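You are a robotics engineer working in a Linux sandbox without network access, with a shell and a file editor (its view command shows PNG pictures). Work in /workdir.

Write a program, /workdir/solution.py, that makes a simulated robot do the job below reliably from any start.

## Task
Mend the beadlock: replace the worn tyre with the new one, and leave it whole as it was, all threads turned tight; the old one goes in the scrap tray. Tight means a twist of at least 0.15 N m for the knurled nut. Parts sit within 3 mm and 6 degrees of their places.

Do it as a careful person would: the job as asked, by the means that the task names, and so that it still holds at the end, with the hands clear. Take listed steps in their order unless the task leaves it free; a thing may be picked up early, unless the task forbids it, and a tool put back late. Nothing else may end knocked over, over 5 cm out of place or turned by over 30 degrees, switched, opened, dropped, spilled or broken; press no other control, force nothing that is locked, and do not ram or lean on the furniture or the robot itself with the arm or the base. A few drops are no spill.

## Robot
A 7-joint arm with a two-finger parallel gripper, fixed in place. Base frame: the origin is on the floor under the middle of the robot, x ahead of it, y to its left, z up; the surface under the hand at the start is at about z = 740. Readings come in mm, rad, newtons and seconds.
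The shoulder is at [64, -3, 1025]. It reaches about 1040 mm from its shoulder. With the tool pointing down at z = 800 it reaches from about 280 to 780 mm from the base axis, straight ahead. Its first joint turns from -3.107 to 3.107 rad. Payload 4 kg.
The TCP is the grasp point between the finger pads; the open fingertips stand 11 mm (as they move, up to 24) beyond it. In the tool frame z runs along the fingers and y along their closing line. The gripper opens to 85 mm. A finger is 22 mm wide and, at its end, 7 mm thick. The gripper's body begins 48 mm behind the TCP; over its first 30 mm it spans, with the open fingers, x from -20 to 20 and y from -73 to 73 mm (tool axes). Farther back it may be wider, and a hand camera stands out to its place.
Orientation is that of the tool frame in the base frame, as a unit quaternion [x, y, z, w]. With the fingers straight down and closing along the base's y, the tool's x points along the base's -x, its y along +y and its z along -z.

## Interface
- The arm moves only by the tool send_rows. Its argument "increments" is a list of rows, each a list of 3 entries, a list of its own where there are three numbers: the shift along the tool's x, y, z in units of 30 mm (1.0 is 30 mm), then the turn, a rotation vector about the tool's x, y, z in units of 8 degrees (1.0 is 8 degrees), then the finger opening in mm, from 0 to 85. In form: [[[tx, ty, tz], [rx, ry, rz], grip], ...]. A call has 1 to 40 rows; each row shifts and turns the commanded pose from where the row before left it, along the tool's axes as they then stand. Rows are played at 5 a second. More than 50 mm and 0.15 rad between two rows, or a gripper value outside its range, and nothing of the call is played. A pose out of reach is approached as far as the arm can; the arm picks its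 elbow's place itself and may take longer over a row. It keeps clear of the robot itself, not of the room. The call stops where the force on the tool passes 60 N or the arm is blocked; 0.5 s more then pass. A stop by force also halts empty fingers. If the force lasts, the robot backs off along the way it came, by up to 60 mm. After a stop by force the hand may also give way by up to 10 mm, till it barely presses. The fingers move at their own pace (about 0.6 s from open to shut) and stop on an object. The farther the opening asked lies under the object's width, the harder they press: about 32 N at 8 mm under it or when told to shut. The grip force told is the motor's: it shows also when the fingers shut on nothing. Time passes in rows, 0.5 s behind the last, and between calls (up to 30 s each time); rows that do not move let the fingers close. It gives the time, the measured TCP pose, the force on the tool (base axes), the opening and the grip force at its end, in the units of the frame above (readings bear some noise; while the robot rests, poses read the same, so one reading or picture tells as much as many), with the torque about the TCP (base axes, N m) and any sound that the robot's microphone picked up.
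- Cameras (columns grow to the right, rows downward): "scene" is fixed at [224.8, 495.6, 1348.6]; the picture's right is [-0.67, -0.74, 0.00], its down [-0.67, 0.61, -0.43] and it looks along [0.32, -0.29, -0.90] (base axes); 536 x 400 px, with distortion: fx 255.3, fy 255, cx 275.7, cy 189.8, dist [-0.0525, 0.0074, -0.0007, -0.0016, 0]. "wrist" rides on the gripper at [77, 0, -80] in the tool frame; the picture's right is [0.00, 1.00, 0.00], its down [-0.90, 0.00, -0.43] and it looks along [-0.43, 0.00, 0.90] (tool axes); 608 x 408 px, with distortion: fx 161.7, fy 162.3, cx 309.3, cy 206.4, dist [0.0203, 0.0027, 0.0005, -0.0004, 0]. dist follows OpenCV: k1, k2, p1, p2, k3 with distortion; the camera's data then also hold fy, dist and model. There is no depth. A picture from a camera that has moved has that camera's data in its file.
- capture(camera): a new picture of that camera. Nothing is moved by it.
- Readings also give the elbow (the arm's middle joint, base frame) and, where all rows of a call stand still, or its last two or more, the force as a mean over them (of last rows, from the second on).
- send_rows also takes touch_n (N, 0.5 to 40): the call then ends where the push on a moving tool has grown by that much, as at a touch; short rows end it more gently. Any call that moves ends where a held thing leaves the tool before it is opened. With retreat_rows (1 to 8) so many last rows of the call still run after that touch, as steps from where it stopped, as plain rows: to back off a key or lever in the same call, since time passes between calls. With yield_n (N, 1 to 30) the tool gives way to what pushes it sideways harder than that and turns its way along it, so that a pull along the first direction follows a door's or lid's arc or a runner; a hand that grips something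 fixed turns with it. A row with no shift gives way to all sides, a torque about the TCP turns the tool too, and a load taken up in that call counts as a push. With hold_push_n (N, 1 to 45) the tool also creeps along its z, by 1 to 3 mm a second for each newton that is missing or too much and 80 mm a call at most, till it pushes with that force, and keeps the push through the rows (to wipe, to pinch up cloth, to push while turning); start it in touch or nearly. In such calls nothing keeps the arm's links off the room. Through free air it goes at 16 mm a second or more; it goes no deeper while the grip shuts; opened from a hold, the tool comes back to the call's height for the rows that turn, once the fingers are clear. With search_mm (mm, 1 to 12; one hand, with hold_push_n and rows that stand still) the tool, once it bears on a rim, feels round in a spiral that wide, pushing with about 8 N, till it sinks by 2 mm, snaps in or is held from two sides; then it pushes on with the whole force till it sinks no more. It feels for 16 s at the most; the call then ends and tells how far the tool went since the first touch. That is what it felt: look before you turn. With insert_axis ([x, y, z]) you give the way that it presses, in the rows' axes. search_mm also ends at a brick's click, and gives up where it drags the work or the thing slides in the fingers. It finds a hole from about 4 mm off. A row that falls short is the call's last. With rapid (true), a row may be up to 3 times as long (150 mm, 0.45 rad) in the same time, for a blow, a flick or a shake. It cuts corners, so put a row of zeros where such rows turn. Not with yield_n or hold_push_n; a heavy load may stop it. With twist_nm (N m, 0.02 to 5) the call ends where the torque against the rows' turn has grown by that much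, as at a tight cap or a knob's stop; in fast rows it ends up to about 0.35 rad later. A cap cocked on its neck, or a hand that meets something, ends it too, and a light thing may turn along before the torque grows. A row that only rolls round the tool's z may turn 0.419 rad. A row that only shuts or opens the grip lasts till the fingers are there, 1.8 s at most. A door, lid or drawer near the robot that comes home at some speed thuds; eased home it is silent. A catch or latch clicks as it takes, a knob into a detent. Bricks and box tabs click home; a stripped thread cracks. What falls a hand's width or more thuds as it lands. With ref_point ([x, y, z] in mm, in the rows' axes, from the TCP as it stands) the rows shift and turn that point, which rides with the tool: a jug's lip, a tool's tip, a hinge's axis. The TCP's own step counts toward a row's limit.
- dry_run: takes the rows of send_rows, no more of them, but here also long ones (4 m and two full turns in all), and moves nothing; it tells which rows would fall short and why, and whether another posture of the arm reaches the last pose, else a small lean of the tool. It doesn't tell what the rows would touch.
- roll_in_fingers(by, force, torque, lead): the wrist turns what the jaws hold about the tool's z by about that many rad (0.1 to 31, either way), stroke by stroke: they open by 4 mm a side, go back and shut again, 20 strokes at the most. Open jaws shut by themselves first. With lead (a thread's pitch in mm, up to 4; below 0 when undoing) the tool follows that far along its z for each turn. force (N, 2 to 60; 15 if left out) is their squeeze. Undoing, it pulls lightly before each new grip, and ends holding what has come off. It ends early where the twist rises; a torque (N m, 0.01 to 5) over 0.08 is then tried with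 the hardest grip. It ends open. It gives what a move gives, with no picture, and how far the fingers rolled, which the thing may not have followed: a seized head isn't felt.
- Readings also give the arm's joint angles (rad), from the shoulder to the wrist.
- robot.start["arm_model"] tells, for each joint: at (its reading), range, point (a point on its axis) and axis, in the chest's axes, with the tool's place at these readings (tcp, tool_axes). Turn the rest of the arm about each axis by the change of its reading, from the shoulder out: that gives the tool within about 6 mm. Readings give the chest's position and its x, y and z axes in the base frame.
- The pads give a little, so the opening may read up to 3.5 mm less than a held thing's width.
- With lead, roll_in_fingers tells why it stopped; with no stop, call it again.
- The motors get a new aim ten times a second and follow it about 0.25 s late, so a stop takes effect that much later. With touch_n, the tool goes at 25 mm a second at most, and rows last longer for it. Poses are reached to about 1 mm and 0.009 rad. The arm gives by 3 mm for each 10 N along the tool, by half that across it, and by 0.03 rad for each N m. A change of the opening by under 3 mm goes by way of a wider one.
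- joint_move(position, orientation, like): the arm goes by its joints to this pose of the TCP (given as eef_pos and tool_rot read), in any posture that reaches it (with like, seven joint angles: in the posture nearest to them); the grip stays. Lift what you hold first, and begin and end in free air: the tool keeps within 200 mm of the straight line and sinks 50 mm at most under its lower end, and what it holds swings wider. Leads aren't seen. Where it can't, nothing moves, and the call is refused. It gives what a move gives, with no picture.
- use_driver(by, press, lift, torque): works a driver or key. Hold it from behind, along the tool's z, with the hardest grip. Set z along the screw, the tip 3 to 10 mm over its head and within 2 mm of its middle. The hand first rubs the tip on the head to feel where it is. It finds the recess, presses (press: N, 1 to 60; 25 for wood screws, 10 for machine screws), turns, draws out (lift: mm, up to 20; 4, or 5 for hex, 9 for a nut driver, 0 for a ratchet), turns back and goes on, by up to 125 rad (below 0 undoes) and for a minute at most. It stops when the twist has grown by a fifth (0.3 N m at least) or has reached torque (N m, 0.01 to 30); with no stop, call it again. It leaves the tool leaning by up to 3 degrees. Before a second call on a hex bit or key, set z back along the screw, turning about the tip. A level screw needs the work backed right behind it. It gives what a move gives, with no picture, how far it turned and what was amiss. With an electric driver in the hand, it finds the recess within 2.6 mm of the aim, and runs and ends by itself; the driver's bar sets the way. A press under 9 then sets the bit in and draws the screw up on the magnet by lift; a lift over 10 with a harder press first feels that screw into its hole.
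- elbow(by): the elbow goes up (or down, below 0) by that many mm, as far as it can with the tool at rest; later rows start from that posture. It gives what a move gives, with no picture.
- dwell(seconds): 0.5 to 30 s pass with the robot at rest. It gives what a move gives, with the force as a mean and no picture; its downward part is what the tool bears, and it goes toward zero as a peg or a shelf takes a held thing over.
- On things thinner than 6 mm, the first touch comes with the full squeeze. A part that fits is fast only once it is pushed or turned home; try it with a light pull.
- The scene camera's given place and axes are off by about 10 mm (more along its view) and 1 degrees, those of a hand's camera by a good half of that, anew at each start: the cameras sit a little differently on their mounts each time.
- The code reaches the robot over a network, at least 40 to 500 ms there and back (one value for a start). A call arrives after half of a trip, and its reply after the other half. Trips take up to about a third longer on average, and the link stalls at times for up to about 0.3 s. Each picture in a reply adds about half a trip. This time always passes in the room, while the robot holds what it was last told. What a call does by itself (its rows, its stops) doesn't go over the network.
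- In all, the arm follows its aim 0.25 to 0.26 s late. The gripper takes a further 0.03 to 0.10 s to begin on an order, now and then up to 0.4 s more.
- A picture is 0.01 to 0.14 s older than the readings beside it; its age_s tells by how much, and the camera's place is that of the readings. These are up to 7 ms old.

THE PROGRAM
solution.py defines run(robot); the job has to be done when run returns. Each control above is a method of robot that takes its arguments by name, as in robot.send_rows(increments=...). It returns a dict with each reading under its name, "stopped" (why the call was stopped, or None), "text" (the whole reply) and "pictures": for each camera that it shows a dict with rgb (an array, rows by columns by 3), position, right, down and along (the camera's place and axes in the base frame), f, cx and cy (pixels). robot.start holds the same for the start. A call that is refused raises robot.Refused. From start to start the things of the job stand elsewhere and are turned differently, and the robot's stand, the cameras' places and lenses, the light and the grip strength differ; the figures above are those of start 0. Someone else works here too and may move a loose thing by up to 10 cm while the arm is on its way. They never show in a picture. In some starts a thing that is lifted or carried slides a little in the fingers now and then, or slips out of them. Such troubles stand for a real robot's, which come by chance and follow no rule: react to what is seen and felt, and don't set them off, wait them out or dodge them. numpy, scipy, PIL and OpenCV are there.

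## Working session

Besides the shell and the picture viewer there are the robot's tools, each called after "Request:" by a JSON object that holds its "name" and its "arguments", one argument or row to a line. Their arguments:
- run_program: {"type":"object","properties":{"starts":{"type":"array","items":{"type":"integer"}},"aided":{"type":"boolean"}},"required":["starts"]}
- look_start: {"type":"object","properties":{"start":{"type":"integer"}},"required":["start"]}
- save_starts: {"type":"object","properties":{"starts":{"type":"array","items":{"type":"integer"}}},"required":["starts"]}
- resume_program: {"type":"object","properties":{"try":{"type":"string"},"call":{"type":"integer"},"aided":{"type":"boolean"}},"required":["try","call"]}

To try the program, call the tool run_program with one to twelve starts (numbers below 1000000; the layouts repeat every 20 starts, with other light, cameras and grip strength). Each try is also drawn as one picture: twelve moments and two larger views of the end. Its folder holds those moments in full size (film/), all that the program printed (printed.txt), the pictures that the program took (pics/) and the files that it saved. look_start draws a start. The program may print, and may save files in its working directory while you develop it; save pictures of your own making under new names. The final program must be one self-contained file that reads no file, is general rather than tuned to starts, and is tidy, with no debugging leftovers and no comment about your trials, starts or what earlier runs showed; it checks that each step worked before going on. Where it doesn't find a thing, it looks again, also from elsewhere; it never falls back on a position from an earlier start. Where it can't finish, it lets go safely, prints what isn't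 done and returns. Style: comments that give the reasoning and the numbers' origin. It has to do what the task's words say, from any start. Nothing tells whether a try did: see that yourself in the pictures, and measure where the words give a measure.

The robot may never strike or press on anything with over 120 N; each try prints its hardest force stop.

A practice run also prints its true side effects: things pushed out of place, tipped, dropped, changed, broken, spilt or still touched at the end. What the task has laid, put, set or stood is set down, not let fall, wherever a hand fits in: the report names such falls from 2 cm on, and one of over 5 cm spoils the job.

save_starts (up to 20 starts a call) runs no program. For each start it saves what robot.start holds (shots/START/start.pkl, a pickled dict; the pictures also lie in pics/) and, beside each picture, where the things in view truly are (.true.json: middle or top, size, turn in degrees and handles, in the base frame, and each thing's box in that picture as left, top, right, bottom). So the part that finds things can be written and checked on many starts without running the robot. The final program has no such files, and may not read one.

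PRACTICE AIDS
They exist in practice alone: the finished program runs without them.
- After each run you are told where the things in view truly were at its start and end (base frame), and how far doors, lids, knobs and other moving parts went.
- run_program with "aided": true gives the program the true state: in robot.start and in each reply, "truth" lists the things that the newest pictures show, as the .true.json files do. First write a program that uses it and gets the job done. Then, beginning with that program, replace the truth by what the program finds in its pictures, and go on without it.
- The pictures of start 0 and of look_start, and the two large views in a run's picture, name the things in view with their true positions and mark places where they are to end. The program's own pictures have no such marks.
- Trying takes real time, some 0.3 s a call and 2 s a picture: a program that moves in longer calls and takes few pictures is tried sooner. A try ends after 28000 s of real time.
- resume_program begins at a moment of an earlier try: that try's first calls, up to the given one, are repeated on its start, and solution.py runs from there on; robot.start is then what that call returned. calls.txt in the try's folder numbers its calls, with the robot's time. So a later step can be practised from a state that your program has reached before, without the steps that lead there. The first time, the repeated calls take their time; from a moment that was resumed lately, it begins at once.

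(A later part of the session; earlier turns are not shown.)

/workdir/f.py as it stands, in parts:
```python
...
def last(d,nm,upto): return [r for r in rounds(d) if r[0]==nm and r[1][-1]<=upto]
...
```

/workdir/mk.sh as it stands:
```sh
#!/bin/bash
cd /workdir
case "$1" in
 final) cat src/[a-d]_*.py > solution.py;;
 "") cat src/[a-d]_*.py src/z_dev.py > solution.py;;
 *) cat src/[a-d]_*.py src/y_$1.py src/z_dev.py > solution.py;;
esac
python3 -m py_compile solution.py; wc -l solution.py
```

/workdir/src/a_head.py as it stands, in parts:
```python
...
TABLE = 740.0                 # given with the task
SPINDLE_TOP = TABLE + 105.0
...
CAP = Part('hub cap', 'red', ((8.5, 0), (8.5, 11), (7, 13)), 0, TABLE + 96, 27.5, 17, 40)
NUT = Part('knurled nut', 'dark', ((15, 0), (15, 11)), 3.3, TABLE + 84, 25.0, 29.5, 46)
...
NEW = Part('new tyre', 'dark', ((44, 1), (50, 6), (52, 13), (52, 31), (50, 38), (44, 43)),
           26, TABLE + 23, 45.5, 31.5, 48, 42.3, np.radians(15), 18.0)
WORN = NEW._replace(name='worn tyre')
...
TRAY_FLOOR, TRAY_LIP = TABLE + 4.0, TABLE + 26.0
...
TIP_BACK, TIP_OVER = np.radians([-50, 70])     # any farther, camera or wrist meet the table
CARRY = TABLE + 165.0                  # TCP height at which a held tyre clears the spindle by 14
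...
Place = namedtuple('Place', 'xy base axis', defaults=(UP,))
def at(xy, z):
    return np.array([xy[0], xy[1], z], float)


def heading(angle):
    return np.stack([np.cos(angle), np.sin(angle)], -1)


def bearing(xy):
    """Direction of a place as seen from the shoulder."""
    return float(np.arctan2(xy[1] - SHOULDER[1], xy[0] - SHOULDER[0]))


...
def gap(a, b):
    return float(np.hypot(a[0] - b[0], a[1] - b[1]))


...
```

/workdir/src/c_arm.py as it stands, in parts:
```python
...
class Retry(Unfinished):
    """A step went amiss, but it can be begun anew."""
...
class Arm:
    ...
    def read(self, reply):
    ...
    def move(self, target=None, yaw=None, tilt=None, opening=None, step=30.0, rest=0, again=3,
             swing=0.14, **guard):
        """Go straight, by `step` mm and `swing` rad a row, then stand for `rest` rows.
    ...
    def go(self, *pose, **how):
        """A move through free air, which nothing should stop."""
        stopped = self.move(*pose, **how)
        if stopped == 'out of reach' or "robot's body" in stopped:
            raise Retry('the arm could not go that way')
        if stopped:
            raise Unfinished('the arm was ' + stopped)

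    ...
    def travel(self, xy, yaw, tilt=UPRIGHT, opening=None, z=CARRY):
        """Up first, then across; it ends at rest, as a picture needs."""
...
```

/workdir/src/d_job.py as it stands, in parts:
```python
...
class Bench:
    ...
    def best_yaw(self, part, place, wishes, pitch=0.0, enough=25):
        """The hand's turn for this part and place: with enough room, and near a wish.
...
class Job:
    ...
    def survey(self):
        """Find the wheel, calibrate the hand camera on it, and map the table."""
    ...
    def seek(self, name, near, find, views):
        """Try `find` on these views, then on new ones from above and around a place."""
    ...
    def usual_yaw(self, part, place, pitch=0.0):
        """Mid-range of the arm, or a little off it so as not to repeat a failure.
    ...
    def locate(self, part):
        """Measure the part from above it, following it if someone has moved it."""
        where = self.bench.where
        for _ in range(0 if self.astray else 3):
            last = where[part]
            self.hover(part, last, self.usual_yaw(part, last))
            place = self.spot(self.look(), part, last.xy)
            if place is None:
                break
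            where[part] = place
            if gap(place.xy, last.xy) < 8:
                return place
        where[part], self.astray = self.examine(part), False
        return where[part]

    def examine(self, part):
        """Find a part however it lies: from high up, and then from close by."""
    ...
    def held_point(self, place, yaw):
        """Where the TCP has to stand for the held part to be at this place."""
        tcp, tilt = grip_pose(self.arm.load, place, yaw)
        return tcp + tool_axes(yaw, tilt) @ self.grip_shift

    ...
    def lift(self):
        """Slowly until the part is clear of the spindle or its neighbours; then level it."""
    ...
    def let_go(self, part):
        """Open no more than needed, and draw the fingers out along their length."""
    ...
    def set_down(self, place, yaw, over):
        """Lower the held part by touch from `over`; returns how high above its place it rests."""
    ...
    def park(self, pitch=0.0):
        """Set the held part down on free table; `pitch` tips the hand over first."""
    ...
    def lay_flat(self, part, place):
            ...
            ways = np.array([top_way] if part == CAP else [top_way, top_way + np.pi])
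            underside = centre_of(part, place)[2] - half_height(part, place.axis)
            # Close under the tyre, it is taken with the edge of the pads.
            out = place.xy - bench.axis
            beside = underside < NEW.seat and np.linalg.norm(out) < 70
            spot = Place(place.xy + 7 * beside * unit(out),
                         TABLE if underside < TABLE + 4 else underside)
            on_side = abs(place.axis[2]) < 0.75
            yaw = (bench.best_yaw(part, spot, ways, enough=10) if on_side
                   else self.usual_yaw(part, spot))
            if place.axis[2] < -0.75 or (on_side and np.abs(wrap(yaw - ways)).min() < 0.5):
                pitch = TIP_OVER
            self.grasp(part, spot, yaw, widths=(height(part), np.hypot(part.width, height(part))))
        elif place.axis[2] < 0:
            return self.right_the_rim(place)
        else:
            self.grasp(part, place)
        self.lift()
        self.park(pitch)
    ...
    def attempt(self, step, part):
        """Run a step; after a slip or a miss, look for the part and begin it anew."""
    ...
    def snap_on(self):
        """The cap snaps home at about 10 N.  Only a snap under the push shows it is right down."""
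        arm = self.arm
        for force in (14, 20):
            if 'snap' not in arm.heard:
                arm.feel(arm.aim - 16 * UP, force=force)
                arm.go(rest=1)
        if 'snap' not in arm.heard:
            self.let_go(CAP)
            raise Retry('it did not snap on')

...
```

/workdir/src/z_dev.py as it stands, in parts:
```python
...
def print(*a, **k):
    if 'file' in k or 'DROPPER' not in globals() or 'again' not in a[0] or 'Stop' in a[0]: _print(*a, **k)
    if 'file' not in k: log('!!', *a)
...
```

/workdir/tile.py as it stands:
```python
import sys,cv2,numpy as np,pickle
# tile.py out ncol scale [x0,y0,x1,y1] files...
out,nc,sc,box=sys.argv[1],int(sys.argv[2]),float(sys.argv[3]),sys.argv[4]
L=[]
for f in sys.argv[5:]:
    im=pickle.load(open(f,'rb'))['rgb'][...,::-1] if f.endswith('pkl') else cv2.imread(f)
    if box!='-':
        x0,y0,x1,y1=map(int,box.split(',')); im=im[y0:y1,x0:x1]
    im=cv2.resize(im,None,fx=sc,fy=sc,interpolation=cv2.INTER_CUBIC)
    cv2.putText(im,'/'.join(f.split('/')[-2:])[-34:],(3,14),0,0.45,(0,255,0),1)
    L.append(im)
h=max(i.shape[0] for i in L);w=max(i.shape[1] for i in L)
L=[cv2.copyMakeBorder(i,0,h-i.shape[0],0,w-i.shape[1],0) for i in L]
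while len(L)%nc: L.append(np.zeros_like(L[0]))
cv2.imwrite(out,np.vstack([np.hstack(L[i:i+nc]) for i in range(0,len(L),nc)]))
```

View /workdir/v/t.png

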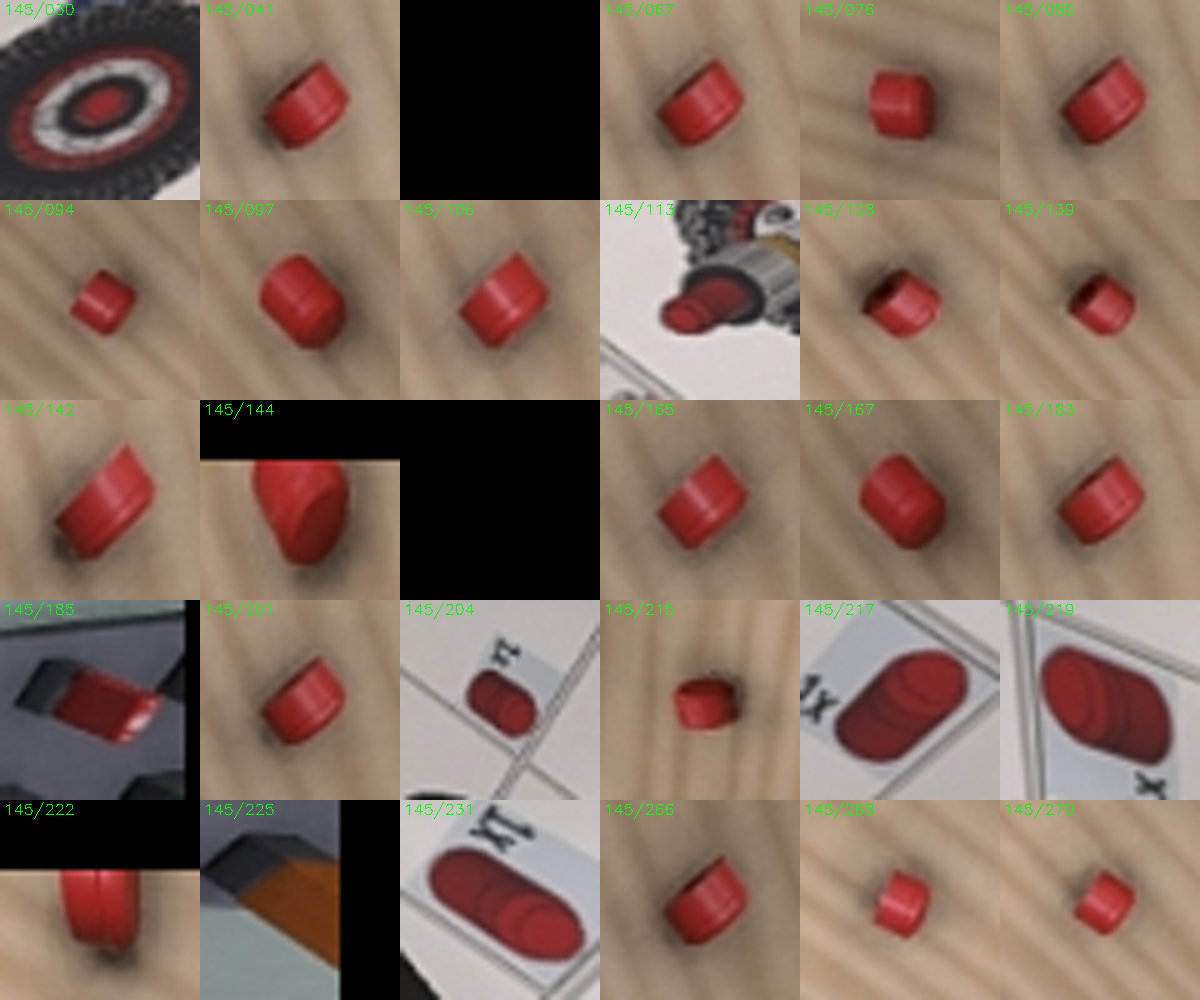

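```bash
cd /workdir && cp -r src old/src_v3 && python3 - <<'EOF'
p='src/d_job.py'; s=open(p).read()
def rep(a,b):
    global s
    assert s.count(a)==1, a
    s=s.replace(a,b)
rep("""            if gap(place.xy, last.xy) < 8:
                return place
""","""            if gap(place.xy, last.xy) < 8:
                return place
            if part == CAP:            # it may have rolled: on its side it looks much the same
                break
""")
rep("""            yaw = (bench.best_yaw(part, spot, ways, enough=10) if on_side
                   else self.usual_yaw(part, spot))
""","""            # Within the open jaws' reach of the spindle, they have to close crosswise to miss it.
            if 5 < np.linalg.norm(out) < 35:
                outward = np.arctan2(out[1], out[0])
                yaw = bench.best_yaw(part, spot, [outward, outward + np.pi], enough=10)
            elif on_side:
                yaw = bench.best_yaw(part, spot, ways, enough=10)
            else:
                yaw = self.usual_yaw(part, spot)
""")
rep("""        if 'snap' not in arm.heard:
            self.let_go(CAP)
            raise Retry('it did not snap on')
""","""        if 'snap' not in arm.heard:    # it may be askew or off the spindle, so it stays in hand
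            arm.move(at(arm.aim, CARRY), step=5, touch_n=15)
            raise Retry('it did not snap on')
""")
open(p,'w').write(s)
EOF
cat > src/y_res.py <<'EOF'


# ---- development only: go on from a wheel that is whole but for the cap
def run(robot):
    job = Job(robot); seek = Job.seek
    def seek2(s, name, near, find, views):
        return Place(near + 300, TABLE) if name == NEW.name else seek(s, name, near, find, views)
    Job.seek = seek2
    job.survey(); b = job.bench
    b.where[NEW] = Place(b.axis, NEW.seat); b.where[WORN] = Place(b.tray.xy, TRAY_FLOOR)
    job.astray = True
    try:
        job.attempt(job.put_on, CAP); print('cap on')
    except Unfinished as e: print('FAILED', e)
    job.arm.go(at(job.arm.aim, TABLE + 220), opening=85)
EOF
cat > src/y_cap.py <<'EOF'


# ---- development only: the cap's mishaps, staged one after the other
import random
def run(robot):
    job = Job(robot); job.survey(); b, arm = job.bench, job.arm
    random.seed(int(b.axis[0] * 1e6))
    def stage_off_centre():
        grasp = Job.grasp
        def once(s, part, place, yaw=None, **k):
            Job.grasp = grasp; yaw = s.usual_yaw(part, place)
            grasp(s, part, place._replace(xy=place.xy + random.choice([-1, 1]) * random.uniform(6, 10) * heading(yaw)), yaw)
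        Job.grasp = once
    def stage_side():
        job.grasp(CAP, job.locate(CAP)); job.lift(); job.park(TIP_OVER)
    def stage_side_unseen():
        stage_side(); p = job.examine(CAP); b.where[CAP] = Place(p.xy, TABLE)
    def stage_on_nut():
        job.grasp(CAP, job.locate(CAP)); job.lift()
        yaw = bearing(b.axis) + random.choice([0, 0.3, -0.3, 2.8, -2.8])
        p = Place(b.axis + 12.5 * heading(yaw) * random.choice([-1, 1]), NUT.seat + 11)
        arm.travel(job.held_point(p, yaw), yaw); job.set_down(p, yaw, SPINDLE_TOP + 6); job.let_go(CAP)
        b.where[CAP] = p; job.astray = True
    for stage in (stage_off_centre, stage_side, stage_side_unseen, stage_on_nut):
        try:
            job.attempt(job.take_off, CAP)
            print('--', stage.__name__); stage()
            job.attempt(job.put_on, CAP); print('cap on')
        except Unfinished as e:
            print('FAILED', e); break
    arm.go(at(arm.aim, TABLE + 220), opening=85)
EOF
./mk.sh res
```

```text
1649 solution.py
```

Request:
{"name": "resume_program", "arguments": {
  "try": "072_start145",
  "call": 261,
  "aided": true
}}

```text
start 145: the program ran to its end; ended at 1091 s after 135 calls; force stops 0; side effects: none; picture: runs/073_start145/film.png
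truly, at the start (base frame, mm): inner rim middle [430.0, 517.0, 772.0], turned 0.0 degrees; new tyre middle [278.0, 477.0, 762.0], turned 26.0 degrees; outer rim middle [430.0, 517.0, 806.0], turned 0.0 degrees; knurled nut middle [430.0, 517.0, 830.0], turned 0.0 degrees; hub cap middle [430.0, 517.0, 842.0], turned 0.0 degrees; worn tyre middle [430.0, 517.0, 785.0], turned 0.0 degrees; scrap tray top [594.0, 423.0, 744.0], turned 5.0 degrees
truly, at the end (base frame, mm): inner rim middle [430.0, 517.0, 772.0], turned -1.0 degrees; new tyre middle [430.0, 517.0, 785.0], turned 16.0 degrees; outer rim middle [430.0, 517.0, 806.0], turned 1.0 degrees; knurled nut middle [430.0, 517.0, 829.0], turned 43.0 degrees; hub cap middle [430.0, 517.0, 842.0], turned -97.0 degrees; worn tyre middle [595.0, 422.0, 766.0], turned -11.0 degrees; scrap tray top [595.0, 423.0, 744.0], turned 5.0 degrees; scrap tray middle [595.0, 423.0, 753.0], turned 5.0 degrees; leaflet middle [475.0, 791.0, 873.0], turned -3.0 degrees; thumb nut middle [807.0, 497.0, 748.0], turned 0.0 degrees; sand ladder middle [820.0, 433.0, 752.0], turned 0.0 degrees
hub cap: it lies badly; laying it flat
hub cap: it lies badly; laying it flat
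cap on
```

```bash
cd /workdir && ./mk.sh final && cp solution.py old/final_v4.py && diff old/final_v3.py solution.py; awk 'length>100' solution.py | wc -l; ls -la --time-style=full-iso runs/073_start145 | cut -c30-120 | head -12; ls -ld --time-style=full-iso runs/072_start1*/film.png runs/071_start135/film.png | cut -c30-; uptime; sed 's/  */ /g' runs/073_start145/log.txt | grep -v PIC | grep -E "examine|!!|best_yaw|snap|set_down" | cut -c1-170
```

```text
1549 solution.py
1066a1067,1068
>             if part == CAP:            # it may have rolled: on its side it looks much the same
>                 break
1264,1265c1266,1273
<             yaw = (bench.best_yaw(part, spot, ways, enough=10) if on_side
<                    else self.usual_yaw(part, spot))
---
>             # Within the open jaws' reach of the spindle, they have to close crosswise to miss it.
>             if 5 < np.linalg.norm(out) < 35:
>                 outward = np.arctan2(out[1], out[0])
>                 yaw = bench.best_yaw(part, spot, [outward, outward + np.pi], enough=10)
>             elif on_side:
>                 yaw = bench.best_yaw(part, spot, ways, enough=10)
>             else:
>                 yaw = self.usual_yaw(part, spot)
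1507,1508c1515,1516
<         if 'snap' not in arm.heard:
<             self.let_go(CAP)
---
>         if 'snap' not in arm.heard:    # it may be askew or off the spindle, so it stays in hand
>             arm.move(at(arm.aim, CARRY), step=5, touch_n=15)
0

 4096 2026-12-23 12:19:45.783189637 +0000 .
12288 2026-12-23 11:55:10.011119086 +0000 ..
92758 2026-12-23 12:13:31.366316467 +0000 bench.pk
 8488 1970-01-01 00:00:00.000000000 +0000 calls.txt
 4096 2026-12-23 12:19:45.735189635 +0000 film
78533 1970-01-01 00:00:00.000000000 +0000 film.png
18660 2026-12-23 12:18:50.861819302 +0000 log.txt
45921 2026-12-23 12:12:23.290631857 +0000 p001.pkl
47200 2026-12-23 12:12:37.338055489 +0000 p004.pkl
47163 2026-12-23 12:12:40.429428065 +0000 p006.pkl
46952 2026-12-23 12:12:43.638939268 +0000 p008.pkl
210 1970-01-01 00:00:00.000000000 +0000 runs/071_start135/film.png
135 1970-01-01 00:00:00.000000000 +0000 runs/072_start136/film.png
646 1970-01-01 00:00:00.000000000 +0000 runs/072_start137/film.png
879 1970-01-01 00:00:00.000000000 +0000 runs/072_start138/film.png
485 1970-01-01 00:00:00.000000000 +0000 runs/072_start139/film.png
689 1970-01-01 00:00:00.000000000 +0000 runs/072_start140/film.png
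981 1970-01-01 00:00:00.000000000 +0000 runs/072_start141/film.png
004 1970-01-01 00:00:00.000000000 +0000 runs/072_start142/film.png
807 1970-01-01 00:00:00.000000000 +0000 runs/072_start143/film.png
234 1970-01-01 00:00:00.000000000 +0000 runs/072_start144/film.png
509 1970-01-01 00:00:00.000000000 +0000 runs/072_start145/film.png
676 1970-01-01 00:00:00.000000000 +0000 runs/072_start146/film.png
364 1970-01-01 00:00:00.000000000 +0000 runs/072_start147/film.png
 12:22:52 up 22:15,  0 users,  load average: 0.11, 0.08, 0.02
 examine hub cap = (441.0,513.4;837.8 tilt 82 az -112) (9.3s)
!! hub cap: it lies badly; laying it flat
 best_yaw hub cap (441.0,513.4;835.0) = -0.30 
 best_yaw hub cap (430.3,396.8;740.0) 0.00 = -0.97 
 set_down (430.3,396.8;740.0) -0.97 791.00 = -0.19 
 examine hub cap = (430.5,397.9;743.2 tilt 86 az -144) (9.0s)
!! hub cap: it lies badly; laying it flat
 best_yaw hub cap (430.5,397.9;740.0) [-2.5] = 3.68 
 best_yaw hub cap (430.3,396.8;740.0) 1.22 = 0.08 
 set_down (430.3,396.8;740.0) 0.08 791.00 = -7.10 
 examine hub cap = (443.2,399.1;740.0) (9.2s)
 best_yaw hub cap (443.2,399.1;740.0) 0.00 = -0.76 
 set_down (430.3,516.8;836.0) 3.52 851.00 = 6.50 
128 t1078 send 8r g0 touch_n=14 -> 432.2 517.6 862.9 y-2.77 F -0.6 -2.3 1.2 w16.6 j3 -0.4 j7 2.4 heard: snap / stopped in row 6: TOUCH
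 best_yaw hub cap (430.3,516.8;836.0) 0.00 = -0.61 
!! cap on
```

Request:
{"name": "run_program", "arguments": {
  "starts": [136,145,148,149,150,151,152,153,154,155,156,157],
  "aided": false
}}

```text
start 136: the program ran to its end; ended at 1053 s after 303 calls; force stops 0; side effects: none; picture: runs/074_start136/film.png
truly, at the start (base frame, mm): inner rim middle [280.0, 517.0, 772.0], turned 0.0 degrees; new tyre middle [152.0, 549.0, 762.0], turned 180.0 degrees; outer rim middle [280.0, 517.0, 806.0], turned 0.0 degrees; knurled nut middle [280.0, 517.0, 830.0], turned 0.0 degrees; hub cap middle [280.0, 517.0, 842.0], turned 0.0 degrees; worn tyre middle [280.0, 517.0, 785.0], turned 0.0 degrees; scrap tray top [458.0, 467.0, 744.0], turned 7.0 degrees; red fuse middle [-229.0, 609.0, 756.0], turned 0.0 degrees
truly, at the end (base frame, mm): inner rim middle [280.0, 517.0, 772.0], turned 1.0 degrees; new tyre middle [280.0, 517.0, 785.0], turned 167.0 degrees; outer rim middle [280.0, 517.0, 806.0], turned 0.0 degrees; knurled nut middle [280.0, 517.0, 829.0], turned 39.0 degrees; hub cap middle [280.0, 517.0, 842.0], turned 0.0 degrees; worn tyre middle [461.0, 467.0, 766.0], turned -15.0 degrees; scrap tray top [458.0, 467.0, 744.0], turned 7.0 degrees; scrap tray middle [458.0, 467.0, 753.0], turned 7.0 degrees; leaflet middle [363.0, 831.0, 873.0], turned 2.0 degrees
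The nut bears a twist of 0.24 N m.
The new tyre is on, the wheel is whole and tight, the worn tyre is in the tray.

start 145: the program ran to its end; ended at 746 s after 233 calls; force stops 0; side effects: none; picture: runs/074_start145/film.png
truly, at the start (base frame, mm): inner rim middle [430.0, 517.0, 772.0], turned 0.0 degrees; new tyre middle [278.0, 477.0, 762.0], turned 26.0 degrees; outer rim middle [430.0, 517.0, 806.0], turned 0.0 degrees; knurled nut middle [430.0, 517.0, 830.0], turned 0.0 degrees; hub cap middle [430.0, 517.0, 842.0], turned 0.0 degrees; worn tyre middle [430.0, 517.0, 785.0], turned 0.0 degrees; scrap tray top [594.0, 423.0, 744.0], turned 5.0 degrees
truly, at the end (base frame, mm): inner rim middle [430.0, 517.0, 772.0], turned -10.0 degrees; new tyre middle [430.0, 516.0, 785.0], turned 16.0 degrees; outer rim middle [430.0, 516.0, 806.0], turned 0.0 degrees; knurled nut middle [430.0, 517.0, 829.0], turned 44.0 degrees; hub cap middle [430.0, 517.0, 842.0], turned -3.0 degrees; worn tyre middle [596.0, 422.0, 766.0], turned -12.0 degrees; scrap tray top [594.0, 423.0, 744.0], turned 5.0 degrees; scrap tray middle [594.0, 423.0, 753.0], turned 5.0 degrees; leaflet middle [475.0, 791.0, 873.0], turned -3.0 degrees; thumb nut middle [807.0, 497.0, 748.0], turned 0.0 degrees
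The nut bears a twist of 0.54 N m.
The new tyre is on, the wheel is whole and tight, the worn tyre is in the tray.

start 148: the program ran to its end; ended at 982 s after 303 calls; force stops 0; side effects: none; picture: runs/074_start148/film.png
truly, at the start (base frame, mm): new tyre middle [516.0, -255.0, 762.0], turned 3.0 degrees; outer rim middle [417.0, -380.0, 806.0], turned -90.0 degrees; brass hub weight middle [417.0, -380.0, 820.0], turned -90.0 degrees; knurled nut middle [417.0, -380.0, 830.0], turned -90.0 degrees; hub cap middle [417.0, -380.0, 842.0], turned -90.0 degrees; worn tyre middle [417.0, -380.0, 785.0], turned -90.0 degrees; scrap tray top [366.0, -559.0, 744.0], turned -113.0 degrees; red fuse middle [509.0, 129.0, 756.0], turned -90.0 degrees; narrow terminal plug middle [565.0, 133.0, 758.0], turned -90.0 degrees; relay middle [619.0, 137.0, 761.0], turned -90.0 degrees; blue fuse middle [509.0, 205.0, 756.0], turned -90.0 degrees; fuse holder middle [567.0, 167.0, 747.0], turned -90.0 degrees; wide terminal plug middle [565.0, 193.0, 758.0], turned -90.0 degrees; radio module middle [619.0, 195.0, 754.0], turned -90.0 degrees
truly, at the end (base frame, mm): inner rim middle [417.0, -380.0, 772.0], turned -90.0 degrees; new tyre middle [416.0, -379.0, 785.0], turned -14.0 degrees; outer rim middle [417.0, -380.0, 806.0], turned -91.0 degrees; knurled nut middle [417.0, -380.0, 829.0], turned -13.0 degrees; hub cap middle [417.0, -380.0, 842.0], turned -90.0 degrees; worn tyre middle [365.0, -560.0, 766.0], turned -117.0 degrees; scrap tray top [366.0, -559.0, 744.0], turned -113.0 degrees; scrap tray middle [366.0, -559.0, 753.0], turned -113.0 degrees; leaflet middle [737.0, -410.0, 873.0], turned -79.0 degrees; green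 jerry can middle [467.0, -744.0, 764.0], turned -97.0 degrees; thumb nut middle [397.0, -757.0, 748.0], turned -90.0 degrees; sand ladder middle [333.0, -770.0, 752.0], turned -90.0 degrees
The nut bears a twist of 0.24 N m.
The new tyre is on, the wheel is whole and tight, the worn tyre is in the tray.

start 149: the program ran to its end; ended at 994 s after 299 calls; force stops 0; side effects: none; picture: runs/074_start149/film.png
truly, at the start (base frame, mm): inner rim middle [230.0, 517.0, 772.0], turned 0.0 degrees; new tyre middle [80.0, 573.0, 762.0], turned 134.0 degrees; outer rim middle [230.0, 517.0, 806.0], turned 0.0 degrees; knurled nut middle [230.0, 517.0, 830.0], turned 0.0 degrees; hub cap middle [230.0, 517.0, 842.0], turned 0.0 degrees; worn tyre middle [230.0, 517.0, 785.0], turned 0.0 degrees; scrap tray top [392.0, 576.0, 744.0], turned 15.0 degrees
truly, at the end (base frame, mm): inner rim middle [230.0, 517.0, 772.0], turned 0.0 degrees; new tyre middle [230.0, 517.0, 785.0], turned 118.0 degrees; outer rim middle [230.0, 517.0, 806.0], turned 0.0 degrees; knurled nut middle [230.0, 517.0, 829.0], turned 143.0 degrees; hub cap middle [230.0, 517.0, 842.0], turned 1.0 degrees; worn tyre middle [393.0, 576.0, 766.0], turned -16.0 degrees; scrap tray top [391.0, 575.0, 744.0], turned 15.0 degrees; scrap tray middle [391.0, 575.0, 753.0], turned 15.0 degrees; leaflet middle [357.0, 844.0, 873.0], turned 17.0 degrees; green jerry can middle [594.0, 567.0, 764.0], turned -7.0 degrees; thumb nut middle [607.0, 497.0, 748.0], turned 0.0 degrees; sand ladder middle [620.0, 433.0, 752.0], turned 0.0 degrees
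The nut bears a twist of 0.26 N m.
The new tyre is on, the wheel is whole and tight, the worn tyre is in the tray.

start 150: the program ran to its end; ended at 1026 s after 299 calls; force stops 0; side effects: none; picture: runs/074_start150/film.png
truly, at the start (base frame, mm): inner rim middle [330.0, 517.0, 772.0], turned 0.0 degrees; new tyre middle [180.0, 583.0, 762.0], turned 13.0 degrees; outer rim middle [330.0, 517.0, 806.0], turned 0.0 degrees; brass hub weight middle [330.0, 517.0, 820.0], turned 0.0 degrees; knurled nut middle [330.0, 517.0, 830.0], turned 0.0 degrees; hub cap middle [330.0, 517.0, 842.0], turned 0.0 degrees; worn tyre middle [330.0, 517.0, 785.0], turned 0.0 degrees; scrap tray top [480.0, 500.0, 744.0], turned -6.0 degrees; sand ladder middle [720.0, 371.0, 752.0], turned 0.0 degrees; ladder rest middle [720.0, 402.0, 745.0], turned 0.0 degrees; scrap tray middle [480.0, 500.0, 753.0], turned -6.0 degrees; sand ladder middle [720.0, 433.0, 752.0], turned 0.0 degrees
truly, at the end (base frame, mm): inner rim middle [330.0, 517.0, 772.0], turned -1.0 degrees; new tyre middle [330.0, 516.0, 785.0], turned -2.0 degrees; outer rim middle [330.0, 517.0, 806.0], turned 7.0 degrees; knurled nut middle [330.0, 517.0, 829.0], turned 148.0 degrees; hub cap middle [330.0, 517.0, 842.0], turned -2.0 degrees; worn tyre middle [480.0, 499.0, 766.0], turned -27.0 degrees; scrap tray top [480.0, 501.0, 744.0], turned -6.0 degrees; scrap tray middle [480.0, 501.0, 753.0], turned -6.0 degrees; leaflet middle [404.0, 865.0, 873.0], turned -18.0 degrees; green jerry can middle [694.0, 567.0, 764.0], turned -7.0 degrees; thumb nut middle [707.0, 497.0, 748.0], turned 0.0 degrees; sand ladder middle [720.0, 433.0, 752.0], turned 0.0 degrees
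The nut bears a twist of 0.21 N m.
The new tyre is on, the wheel is whole and tight, the worn tyre is in the tray.

start 151: the program ran to its end; ended at 821 s after 251 calls; force stops 0; side effects: none; picture: runs/074_start151/film.png
truly, at the start (base frame, mm): inner rim middle [330.0, 517.0, 772.0], turned 0.0 degrees; new tyre middle [178.0, 573.0, 762.0], turned -173.0 degrees; outer rim middle [330.0, 517.0, 806.0], turned 0.0 degrees; knurled nut middle [330.0, 517.0, 830.0], turned 0.0 degrees; hub cap middle [330.0, 517.0, 842.0], turned 0.0 degrees; worn tyre middle [330.0, 517.0, 785.0], turned 0.0 degrees; scrap tray top [517.0, 454.0, 744.0], turned 13.0 degrees
truly, at the end (base frame, mm): inner rim middle [330.0, 517.0, 772.0], turned -1.0 degrees; new tyre middle [330.0, 517.0, 785.0], turned 171.0 degrees; outer rim middle [330.0, 517.0, 806.0], turned 1.0 degrees; knurled nut middle [330.0, 517.0, 829.0], turned 22.0 degrees; hub cap middle [330.0, 517.0, 842.0], turned 0.0 degrees; worn tyre middle [521.0, 454.0, 766.0], turned -15.0 degrees; scrap tray top [517.0, 454.0, 744.0], turned 13.0 degrees; scrap tray middle [517.0, 454.0, 753.0], turned 13.0 degrees; leaflet middle [400.0, 860.0, 873.0], turned 8.0 degrees; green jerry can middle [694.0, 567.0, 764.0], turned -7.0 degrees; thumb nut middle [707.0, 497.0, 748.0], turned 0.0 degrees; sand ladder middle [720.0, 433.0, 752.0], turned 0.0 degrees
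The nut bears a twist of 0.49 N m.
The new tyre is on, the wheel is whole and tight, the worn tyre is in the tray.

start 152: the program ran to its end; ended at 1048 s after 347 calls; force stops 0; side effects: none; picture: runs/074_start152/film.png
truly, at the start (base frame, mm): inner rim middle [330.0, 467.0, 772.0], turned 0.0 degrees; new tyre middle [179.0, 471.0, 762.0], turned 147.0 degrees; outer rim middle [330.0, 467.0, 806.0], turned 0.0 degrees; knurled nut middle [330.0, 467.0, 830.0], turned 0.0 degrees; hub cap middle [330.0, 467.0, 842.0], turned 0.0 degrees; worn tyre middle [330.0, 467.0, 785.0], turned 0.0 degrees; scrap tray top [529.0, 434.0, 744.0], turned 23.0 degrees; scrap tray middle [529.0, 434.0, 753.0], turned 23.0 degrees
truly, at the end (base frame, mm): inner rim middle [330.0, 467.0, 772.0], turned 1.0 degrees; new tyre middle [330.0, 466.0, 785.0], turned 145.0 degrees; outer rim middle [330.0, 467.0, 806.0], turned 6.0 degrees; knurled nut middle [330.0, 467.0, 829.0], turned 23.0 degrees; hub cap middle [330.0, 467.0, 842.0], turned 0.0 degrees; worn tyre middle [531.0, 435.0, 766.0], turned 2.0 degrees; scrap tray top [529.0, 434.0, 744.0], turned 23.0 degrees; leaflet middle [430.0, 708.0, 873.0], turned -13.0 degrees; scrap tray middle [529.0, 434.0, 753.0], turned 23.0 degrees
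brass weight: it slipped out of the fingers; trying again
outer rim: it slipped out of the fingers; trying again
The nut bears a twist of 0.31 N m.
The new tyre is on, the wheel is whole and tight, the worn tyre is in the tray.

start 153: the program ran to its end; ended at 906 s after 301 calls; force stops 0; side effects: none; picture: runs/074_start153/film.png
truly, at the start (base frame, mm): inner rim middle [330.0, 467.0, 772.0], turned 0.0 degrees; new tyre middle [179.0, 423.0, 762.0], turned -78.0 degrees; outer rim middle [330.0, 467.0, 806.0], turned 0.0 degrees; knurled nut middle [330.0, 467.0, 830.0], turned 0.0 degrees; hub cap middle [330.0, 467.0, 842.0], turned 0.0 degrees; worn tyre middle [330.0, 467.0, 785.0], turned 0.0 degrees; scrap tray top [518.0, 454.0, 744.0], turned -39.0 degrees
truly, at the end (base frame, mm): inner rim middle [330.0, 467.0, 772.0], turned -2.0 degrees; new tyre middle [330.0, 467.0, 785.0], turned -92.0 degrees; outer rim middle [330.0, 467.0, 806.0], turned 1.0 degrees; knurled nut middle [330.0, 467.0, 829.0], turned 43.0 degrees; hub cap middle [330.0, 467.0, 842.0], turned 0.0 degrees; worn tyre middle [517.0, 452.0, 766.0], turned -64.0 degrees; scrap tray top [518.0, 454.0, 744.0], turned -39.0 degrees; scrap tray middle [518.0, 454.0, 753.0], turned -39.0 degrees; leaflet middle [436.0, 814.0, 873.0], turned 0.0 degrees
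The nut bears a twist of 0.29 N m.
The new tyre is on, the wheel is whole and tight, the worn tyre is in the tray.

start 154: the program ran to its end; ended at 998 s after 302 calls; force stops 0; side effects: none; picture: runs/074_start154/film.png
truly, at the start (base frame, mm): inner rim middle [417.0, -380.0, 772.0], turned -90.0 degrees; new tyre middle [385.0, -233.0, 762.0], turned -115.0 degrees; outer rim middle [417.0, -380.0, 806.0], turned -90.0 degrees; knurled nut middle [417.0, -380.0, 830.0], turned -90.0 degrees; hub cap middle [417.0, -380.0, 842.0], turned -90.0 degrees; worn tyre middle [417.0, -380.0, 785.0], turned -90.0 degrees; scrap tray top [457.0, -574.0, 744.0], turned -73.0 degrees; scrap tray middle [457.0, -574.0, 753.0], turned -73.0 degrees
truly, at the end (base frame, mm): inner rim middle [417.0, -380.0, 772.0], turned -85.0 degrees; new tyre middle [417.0, -379.0, 785.0], turned -125.0 degrees; outer rim middle [418.0, -380.0, 806.0], turned -91.0 degrees; knurled nut middle [417.0, -380.0, 829.0], turned -53.0 degrees; hub cap middle [417.0, -380.0, 842.0], turned -90.0 degrees; worn tyre middle [456.0, -577.0, 766.0], turned -78.0 degrees; scrap tray top [457.0, -574.0, 744.0], turned -73.0 degrees; scrap tray middle [457.0, -574.0, 753.0], turned -73.0 degrees; leaflet middle [695.0, -498.0, 873.0], turned -88.0 degrees; green jerry can middle [467.0, -744.0, 764.0], turned -97.0 degrees
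The nut bears a twist of 0.28 N m.
The new tyre is on, the wheel is whole and tight, the worn tyre is in the tray.

start 155: the program ran to its end; ended at 746 s after 230 calls; force stops 0; side effects: none; picture: runs/074_start155/film.png
truly, at the start (base frame, mm): inner rim middle [230.0, 517.0, 772.0], turned 0.0 degrees; new tyre middle [159.0, 645.0, 762.0], turned -12.0 degrees; outer rim middle [230.0, 517.0, 806.0], turned 0.0 degrees; knurled nut middle [230.0, 517.0, 830.0], turned 0.0 degrees; hub cap middle [230.0, 517.0, 842.0], turned 0.0 degrees; worn tyre middle [230.0, 517.0, 785.0], turned 0.0 degrees; scrap tray top [379.0, 512.0, 744.0], turned -3.0 degrees; scrap tray middle [379.0, 512.0, 753.0], turned -3.0 degrees
truly, at the end (base frame, mm): inner rim middle [230.0, 517.0, 772.0], turned -1.0 degrees; new tyre middle [230.0, 517.0, 785.0], turned -21.0 degrees; outer rim middle [230.0, 517.0, 806.0], turned 0.0 degrees; knurled nut middle [230.0, 517.0, 829.0], turned 138.0 degrees; hub cap middle [230.0, 517.0, 842.0], turned 0.0 degrees; worn tyre middle [380.0, 510.0, 766.0], turned -36.0 degrees; scrap tray top [379.0, 511.0, 744.0], turned -3.0 degrees; scrap tray middle [379.0, 511.0, 753.0], turned -3.0 degrees; leaflet middle [272.0, 853.0, 873.0], turned -6.0 degrees; green jerry can middle [594.0, 567.0, 764.0], turned -7.0 degrees; thumb nut middle [607.0, 497.0, 748.0], turned 0.0 degrees
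The nut bears a twist of 0.45 N m.
The new tyre is on, the wheel is whole and tight, the worn tyre is in the tray.

start 156: the program ran to its end; ended at 1159 s after 351 calls; force stops 0; side effects: none; picture: runs/074_start156/film.png
truly, at the start (base frame, mm): inner rim middle [280.0, 517.0, 772.0], turned 0.0 degrees; new tyre middle [152.0, 549.0, 762.0], turned 180.0 degrees; outer rim middle [280.0, 517.0, 806.0], turned 0.0 degrees; knurled nut middle [280.0, 517.0, 830.0], turned 0.0 degrees; hub cap middle [280.0, 517.0, 842.0], turned 0.0 degrees; worn tyre middle [280.0, 517.0, 785.0], turned 0.0 degrees; scrap tray top [458.0, 467.0, 744.0], turned 7.0 degrees
truly, at the end (base frame, mm): inner rim middle [280.0, 517.0, 772.0], turned 5.0 degrees; new tyre middle [280.0, 516.0, 785.0], turned 168.0 degrees; outer rim middle [281.0, 517.0, 806.0], turned 1.0 degrees; knurled nut middle [280.0, 517.0, 829.0], turned 27.0 degrees; hub cap middle [280.0, 517.0, 842.0], turned -1.0 degrees; worn tyre middle [463.0, 468.0, 766.0], turned -13.0 degrees; scrap tray top [457.0, 467.0, 744.0], turned 7.0 degrees; scrap tray middle [457.0, 467.0, 753.0], turned 7.0 degrees; leaflet middle [363.0, 831.0, 873.0], turned 2.0 degrees; thumb nut middle [657.0, 497.0, 748.0], turned 0.0 degrees; sand ladder middle [670.0, 433.0, 752.0], turned 0.0 degrees
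brass weight: it slipped out of the fingers; trying again
new tyre: it slipped out of the fingers; trying again
The nut bears a twist of 0.37 N m.
The new tyre is on, the wheel is whole and tight, the worn tyre is in the tray.

start 157: the program ran to its end; ended at 995 s after 328 calls; force stops 0; side effects: none; picture: runs/074_start157/film.png
truly, at the start (base frame, mm): inner rim middle [280.0, 517.0, 772.0], turned 0.0 degrees; new tyre middle [140.0, 608.0, 762.0], turned -176.0 degrees; outer rim middle [280.0, 517.0, 806.0], turned 0.0 degrees; knurled nut middle [280.0, 517.0, 830.0], turned 0.0 degrees; hub cap middle [280.0, 517.0, 842.0], turned 0.0 degrees; worn tyre middle [280.0, 517.0, 785.0], turned 0.0 degrees; scrap tray top [482.0, 498.0, 744.0], turned -15.0 degrees; scrap tray middle [482.0, 498.0, 753.0], turned -15.0 degrees
truly, at the end (base frame, mm): inner rim middle [280.0, 517.0, 772.0], turned 0.0 degrees; new tyre middle [280.0, 517.0, 785.0], turned 169.0 degrees; outer rim middle [280.0, 517.0, 806.0], turned 0.0 degrees; knurled nut middle [280.0, 517.0, 829.0], turned 32.0 degrees; hub cap middle [280.0, 517.0, 842.0], turned 0.0 degrees; worn tyre middle [485.0, 497.0, 766.0], turned -40.0 degrees; scrap tray top [482.0, 498.0, 744.0], turned -15.0 degrees; leaflet middle [433.0, 728.0, 873.0], turned -3.0 degrees; scrap tray middle [482.0, 498.0, 753.0], turned -15.0 degrees; green jerry can middle [644.0, 567.0, 764.0], turned -7.0 degrees; thumb nut middle [657.0, 497.0, 748.0], turned 0.0 degrees
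knurled nut: the jaws closed to 0 mm; trying again
The nut bears a twist of 0.27 N m.
The new tyre is on, the wheel is whole and tight, the worn tyre is in the tray.
```

```bash
cd /workdir && cmp solution.py old/final_v4.py && echo same && F=""; for s in 136 145 148 149 150 151 152 153 154 155 156 157; do F="$F $(ls runs/074_start$s/pics/*_wrist.png | sort -V | tail -1)"; done; python3 tile.py v/t.png 4 1.25 180,80,436,290 $F; W=""; for s in 152 156; do for f in $(ls runs/074_start$s/pics/*_wrist.png | sort -V | tail -7 | head -4); do W="$W $f"; done; done; python3 tile.py v/w.png 4 1.6 210,110,410,290 $W
```

```text
same
```

View /workdir/v/t.png

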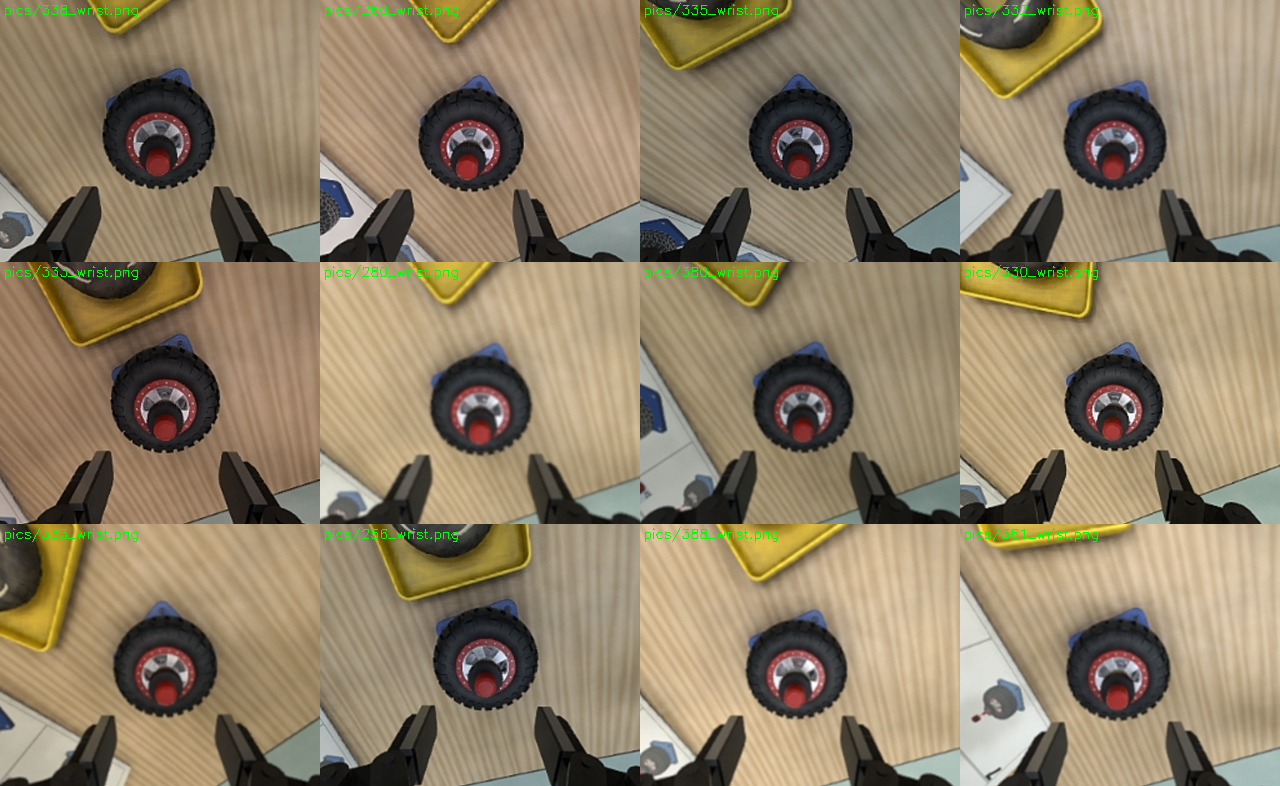

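View /workdir/v/w.png

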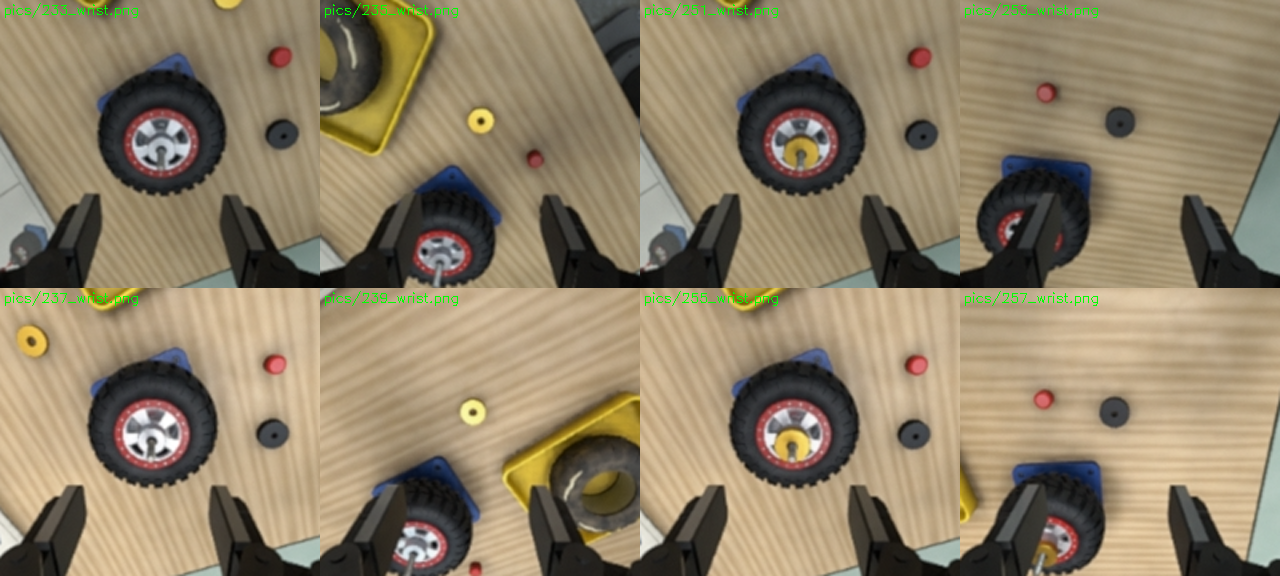

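```bash
cd /workdir && python3 - <<'EOF'
s=open('src/y_res.py').read()
s=s.replace("""    job.astray = True
""","""    job.astray = True
    grasp = Job.grasp
    def once(s, part, place, yaw=None, **k):
        if yaw is None:
            Job.grasp = grasp; yaw = s.usual_yaw(part, place); print('gripping 8 mm off centre')
            place = place._replace(xy=place.xy + 8 * heading(yaw))
        grasp(s, part, place, yaw, **k)
    Job.grasp = once
""")
open('src/y_res2.py','w').write(s)
EOF
./mk.sh res2
```

```text
1656 solution.py
```

Request:
{"name": "resume_program", "arguments": {
  "try": "072_start145",
  "call": 261,
  "aided": false
}}

```text
start 145: the program ran to its end; ended at 1191 s after 179 calls; force stops 0; side effects: none; picture: runs/075_start145/film.png
truly, at the start (base frame, mm): inner rim middle [430.0, 517.0, 772.0], turned 0.0 degrees; new tyre middle [278.0, 477.0, 762.0], turned 26.0 degrees; outer rim middle [430.0, 517.0, 806.0], turned 0.0 degrees; knurled nut middle [430.0, 517.0, 830.0], turned 0.0 degrees; hub cap middle [430.0, 517.0, 842.0], turned 0.0 degrees; worn tyre middle [430.0, 517.0, 785.0], turned 0.0 degrees; scrap tray top [594.0, 423.0, 744.0], turned 5.0 degrees
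truly, at the end (base frame, mm): inner rim middle [430.0, 517.0, 772.0], turned -1.0 degrees; new tyre middle [430.0, 517.0, 785.0], turned 16.0 degrees; outer rim middle [430.0, 517.0, 806.0], turned 1.0 degrees; knurled nut middle [430.0, 517.0, 829.0], turned 43.0 degrees; hub cap middle [430.0, 517.0, 842.0], turned -80.0 degrees; worn tyre middle [595.0, 422.0, 766.0], turned -11.0 degrees; scrap tray top [595.0, 423.0, 744.0], turned 5.0 degrees; scrap tray middle [595.0, 423.0, 753.0], turned 5.0 degrees; leaflet middle [475.0, 791.0, 873.0], turned -3.0 degrees; thumb nut middle [807.0, 497.0, 748.0], turned 0.0 degrees; sand ladder middle [820.0, 433.0, 752.0], turned 0.0 degrees
hub cap: it lies badly; laying it flat
hub cap: it lies badly; laying it flat
gripping 8 mm off centre
hub cap: it did not snap on; trying again
cap on
```

```bash
cd /workdir && cp old/final_v4.py solution.py && cmp solution.py runs/074_start157/solution.py && echo "final restored, identical to the one tried"
```

```text
final restored, identical to the one tried
```

```bash
cd /workdir && cmp solution.py runs/074_start157/solution.py && echo "solution.py is the file of the last 12 tries" && wc -l solution.py && grep -c -E "development|pickle|log\.txt" solution.py
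```

```text
solution.py is the file of the last 12 tries
1549 solution.py
0
```

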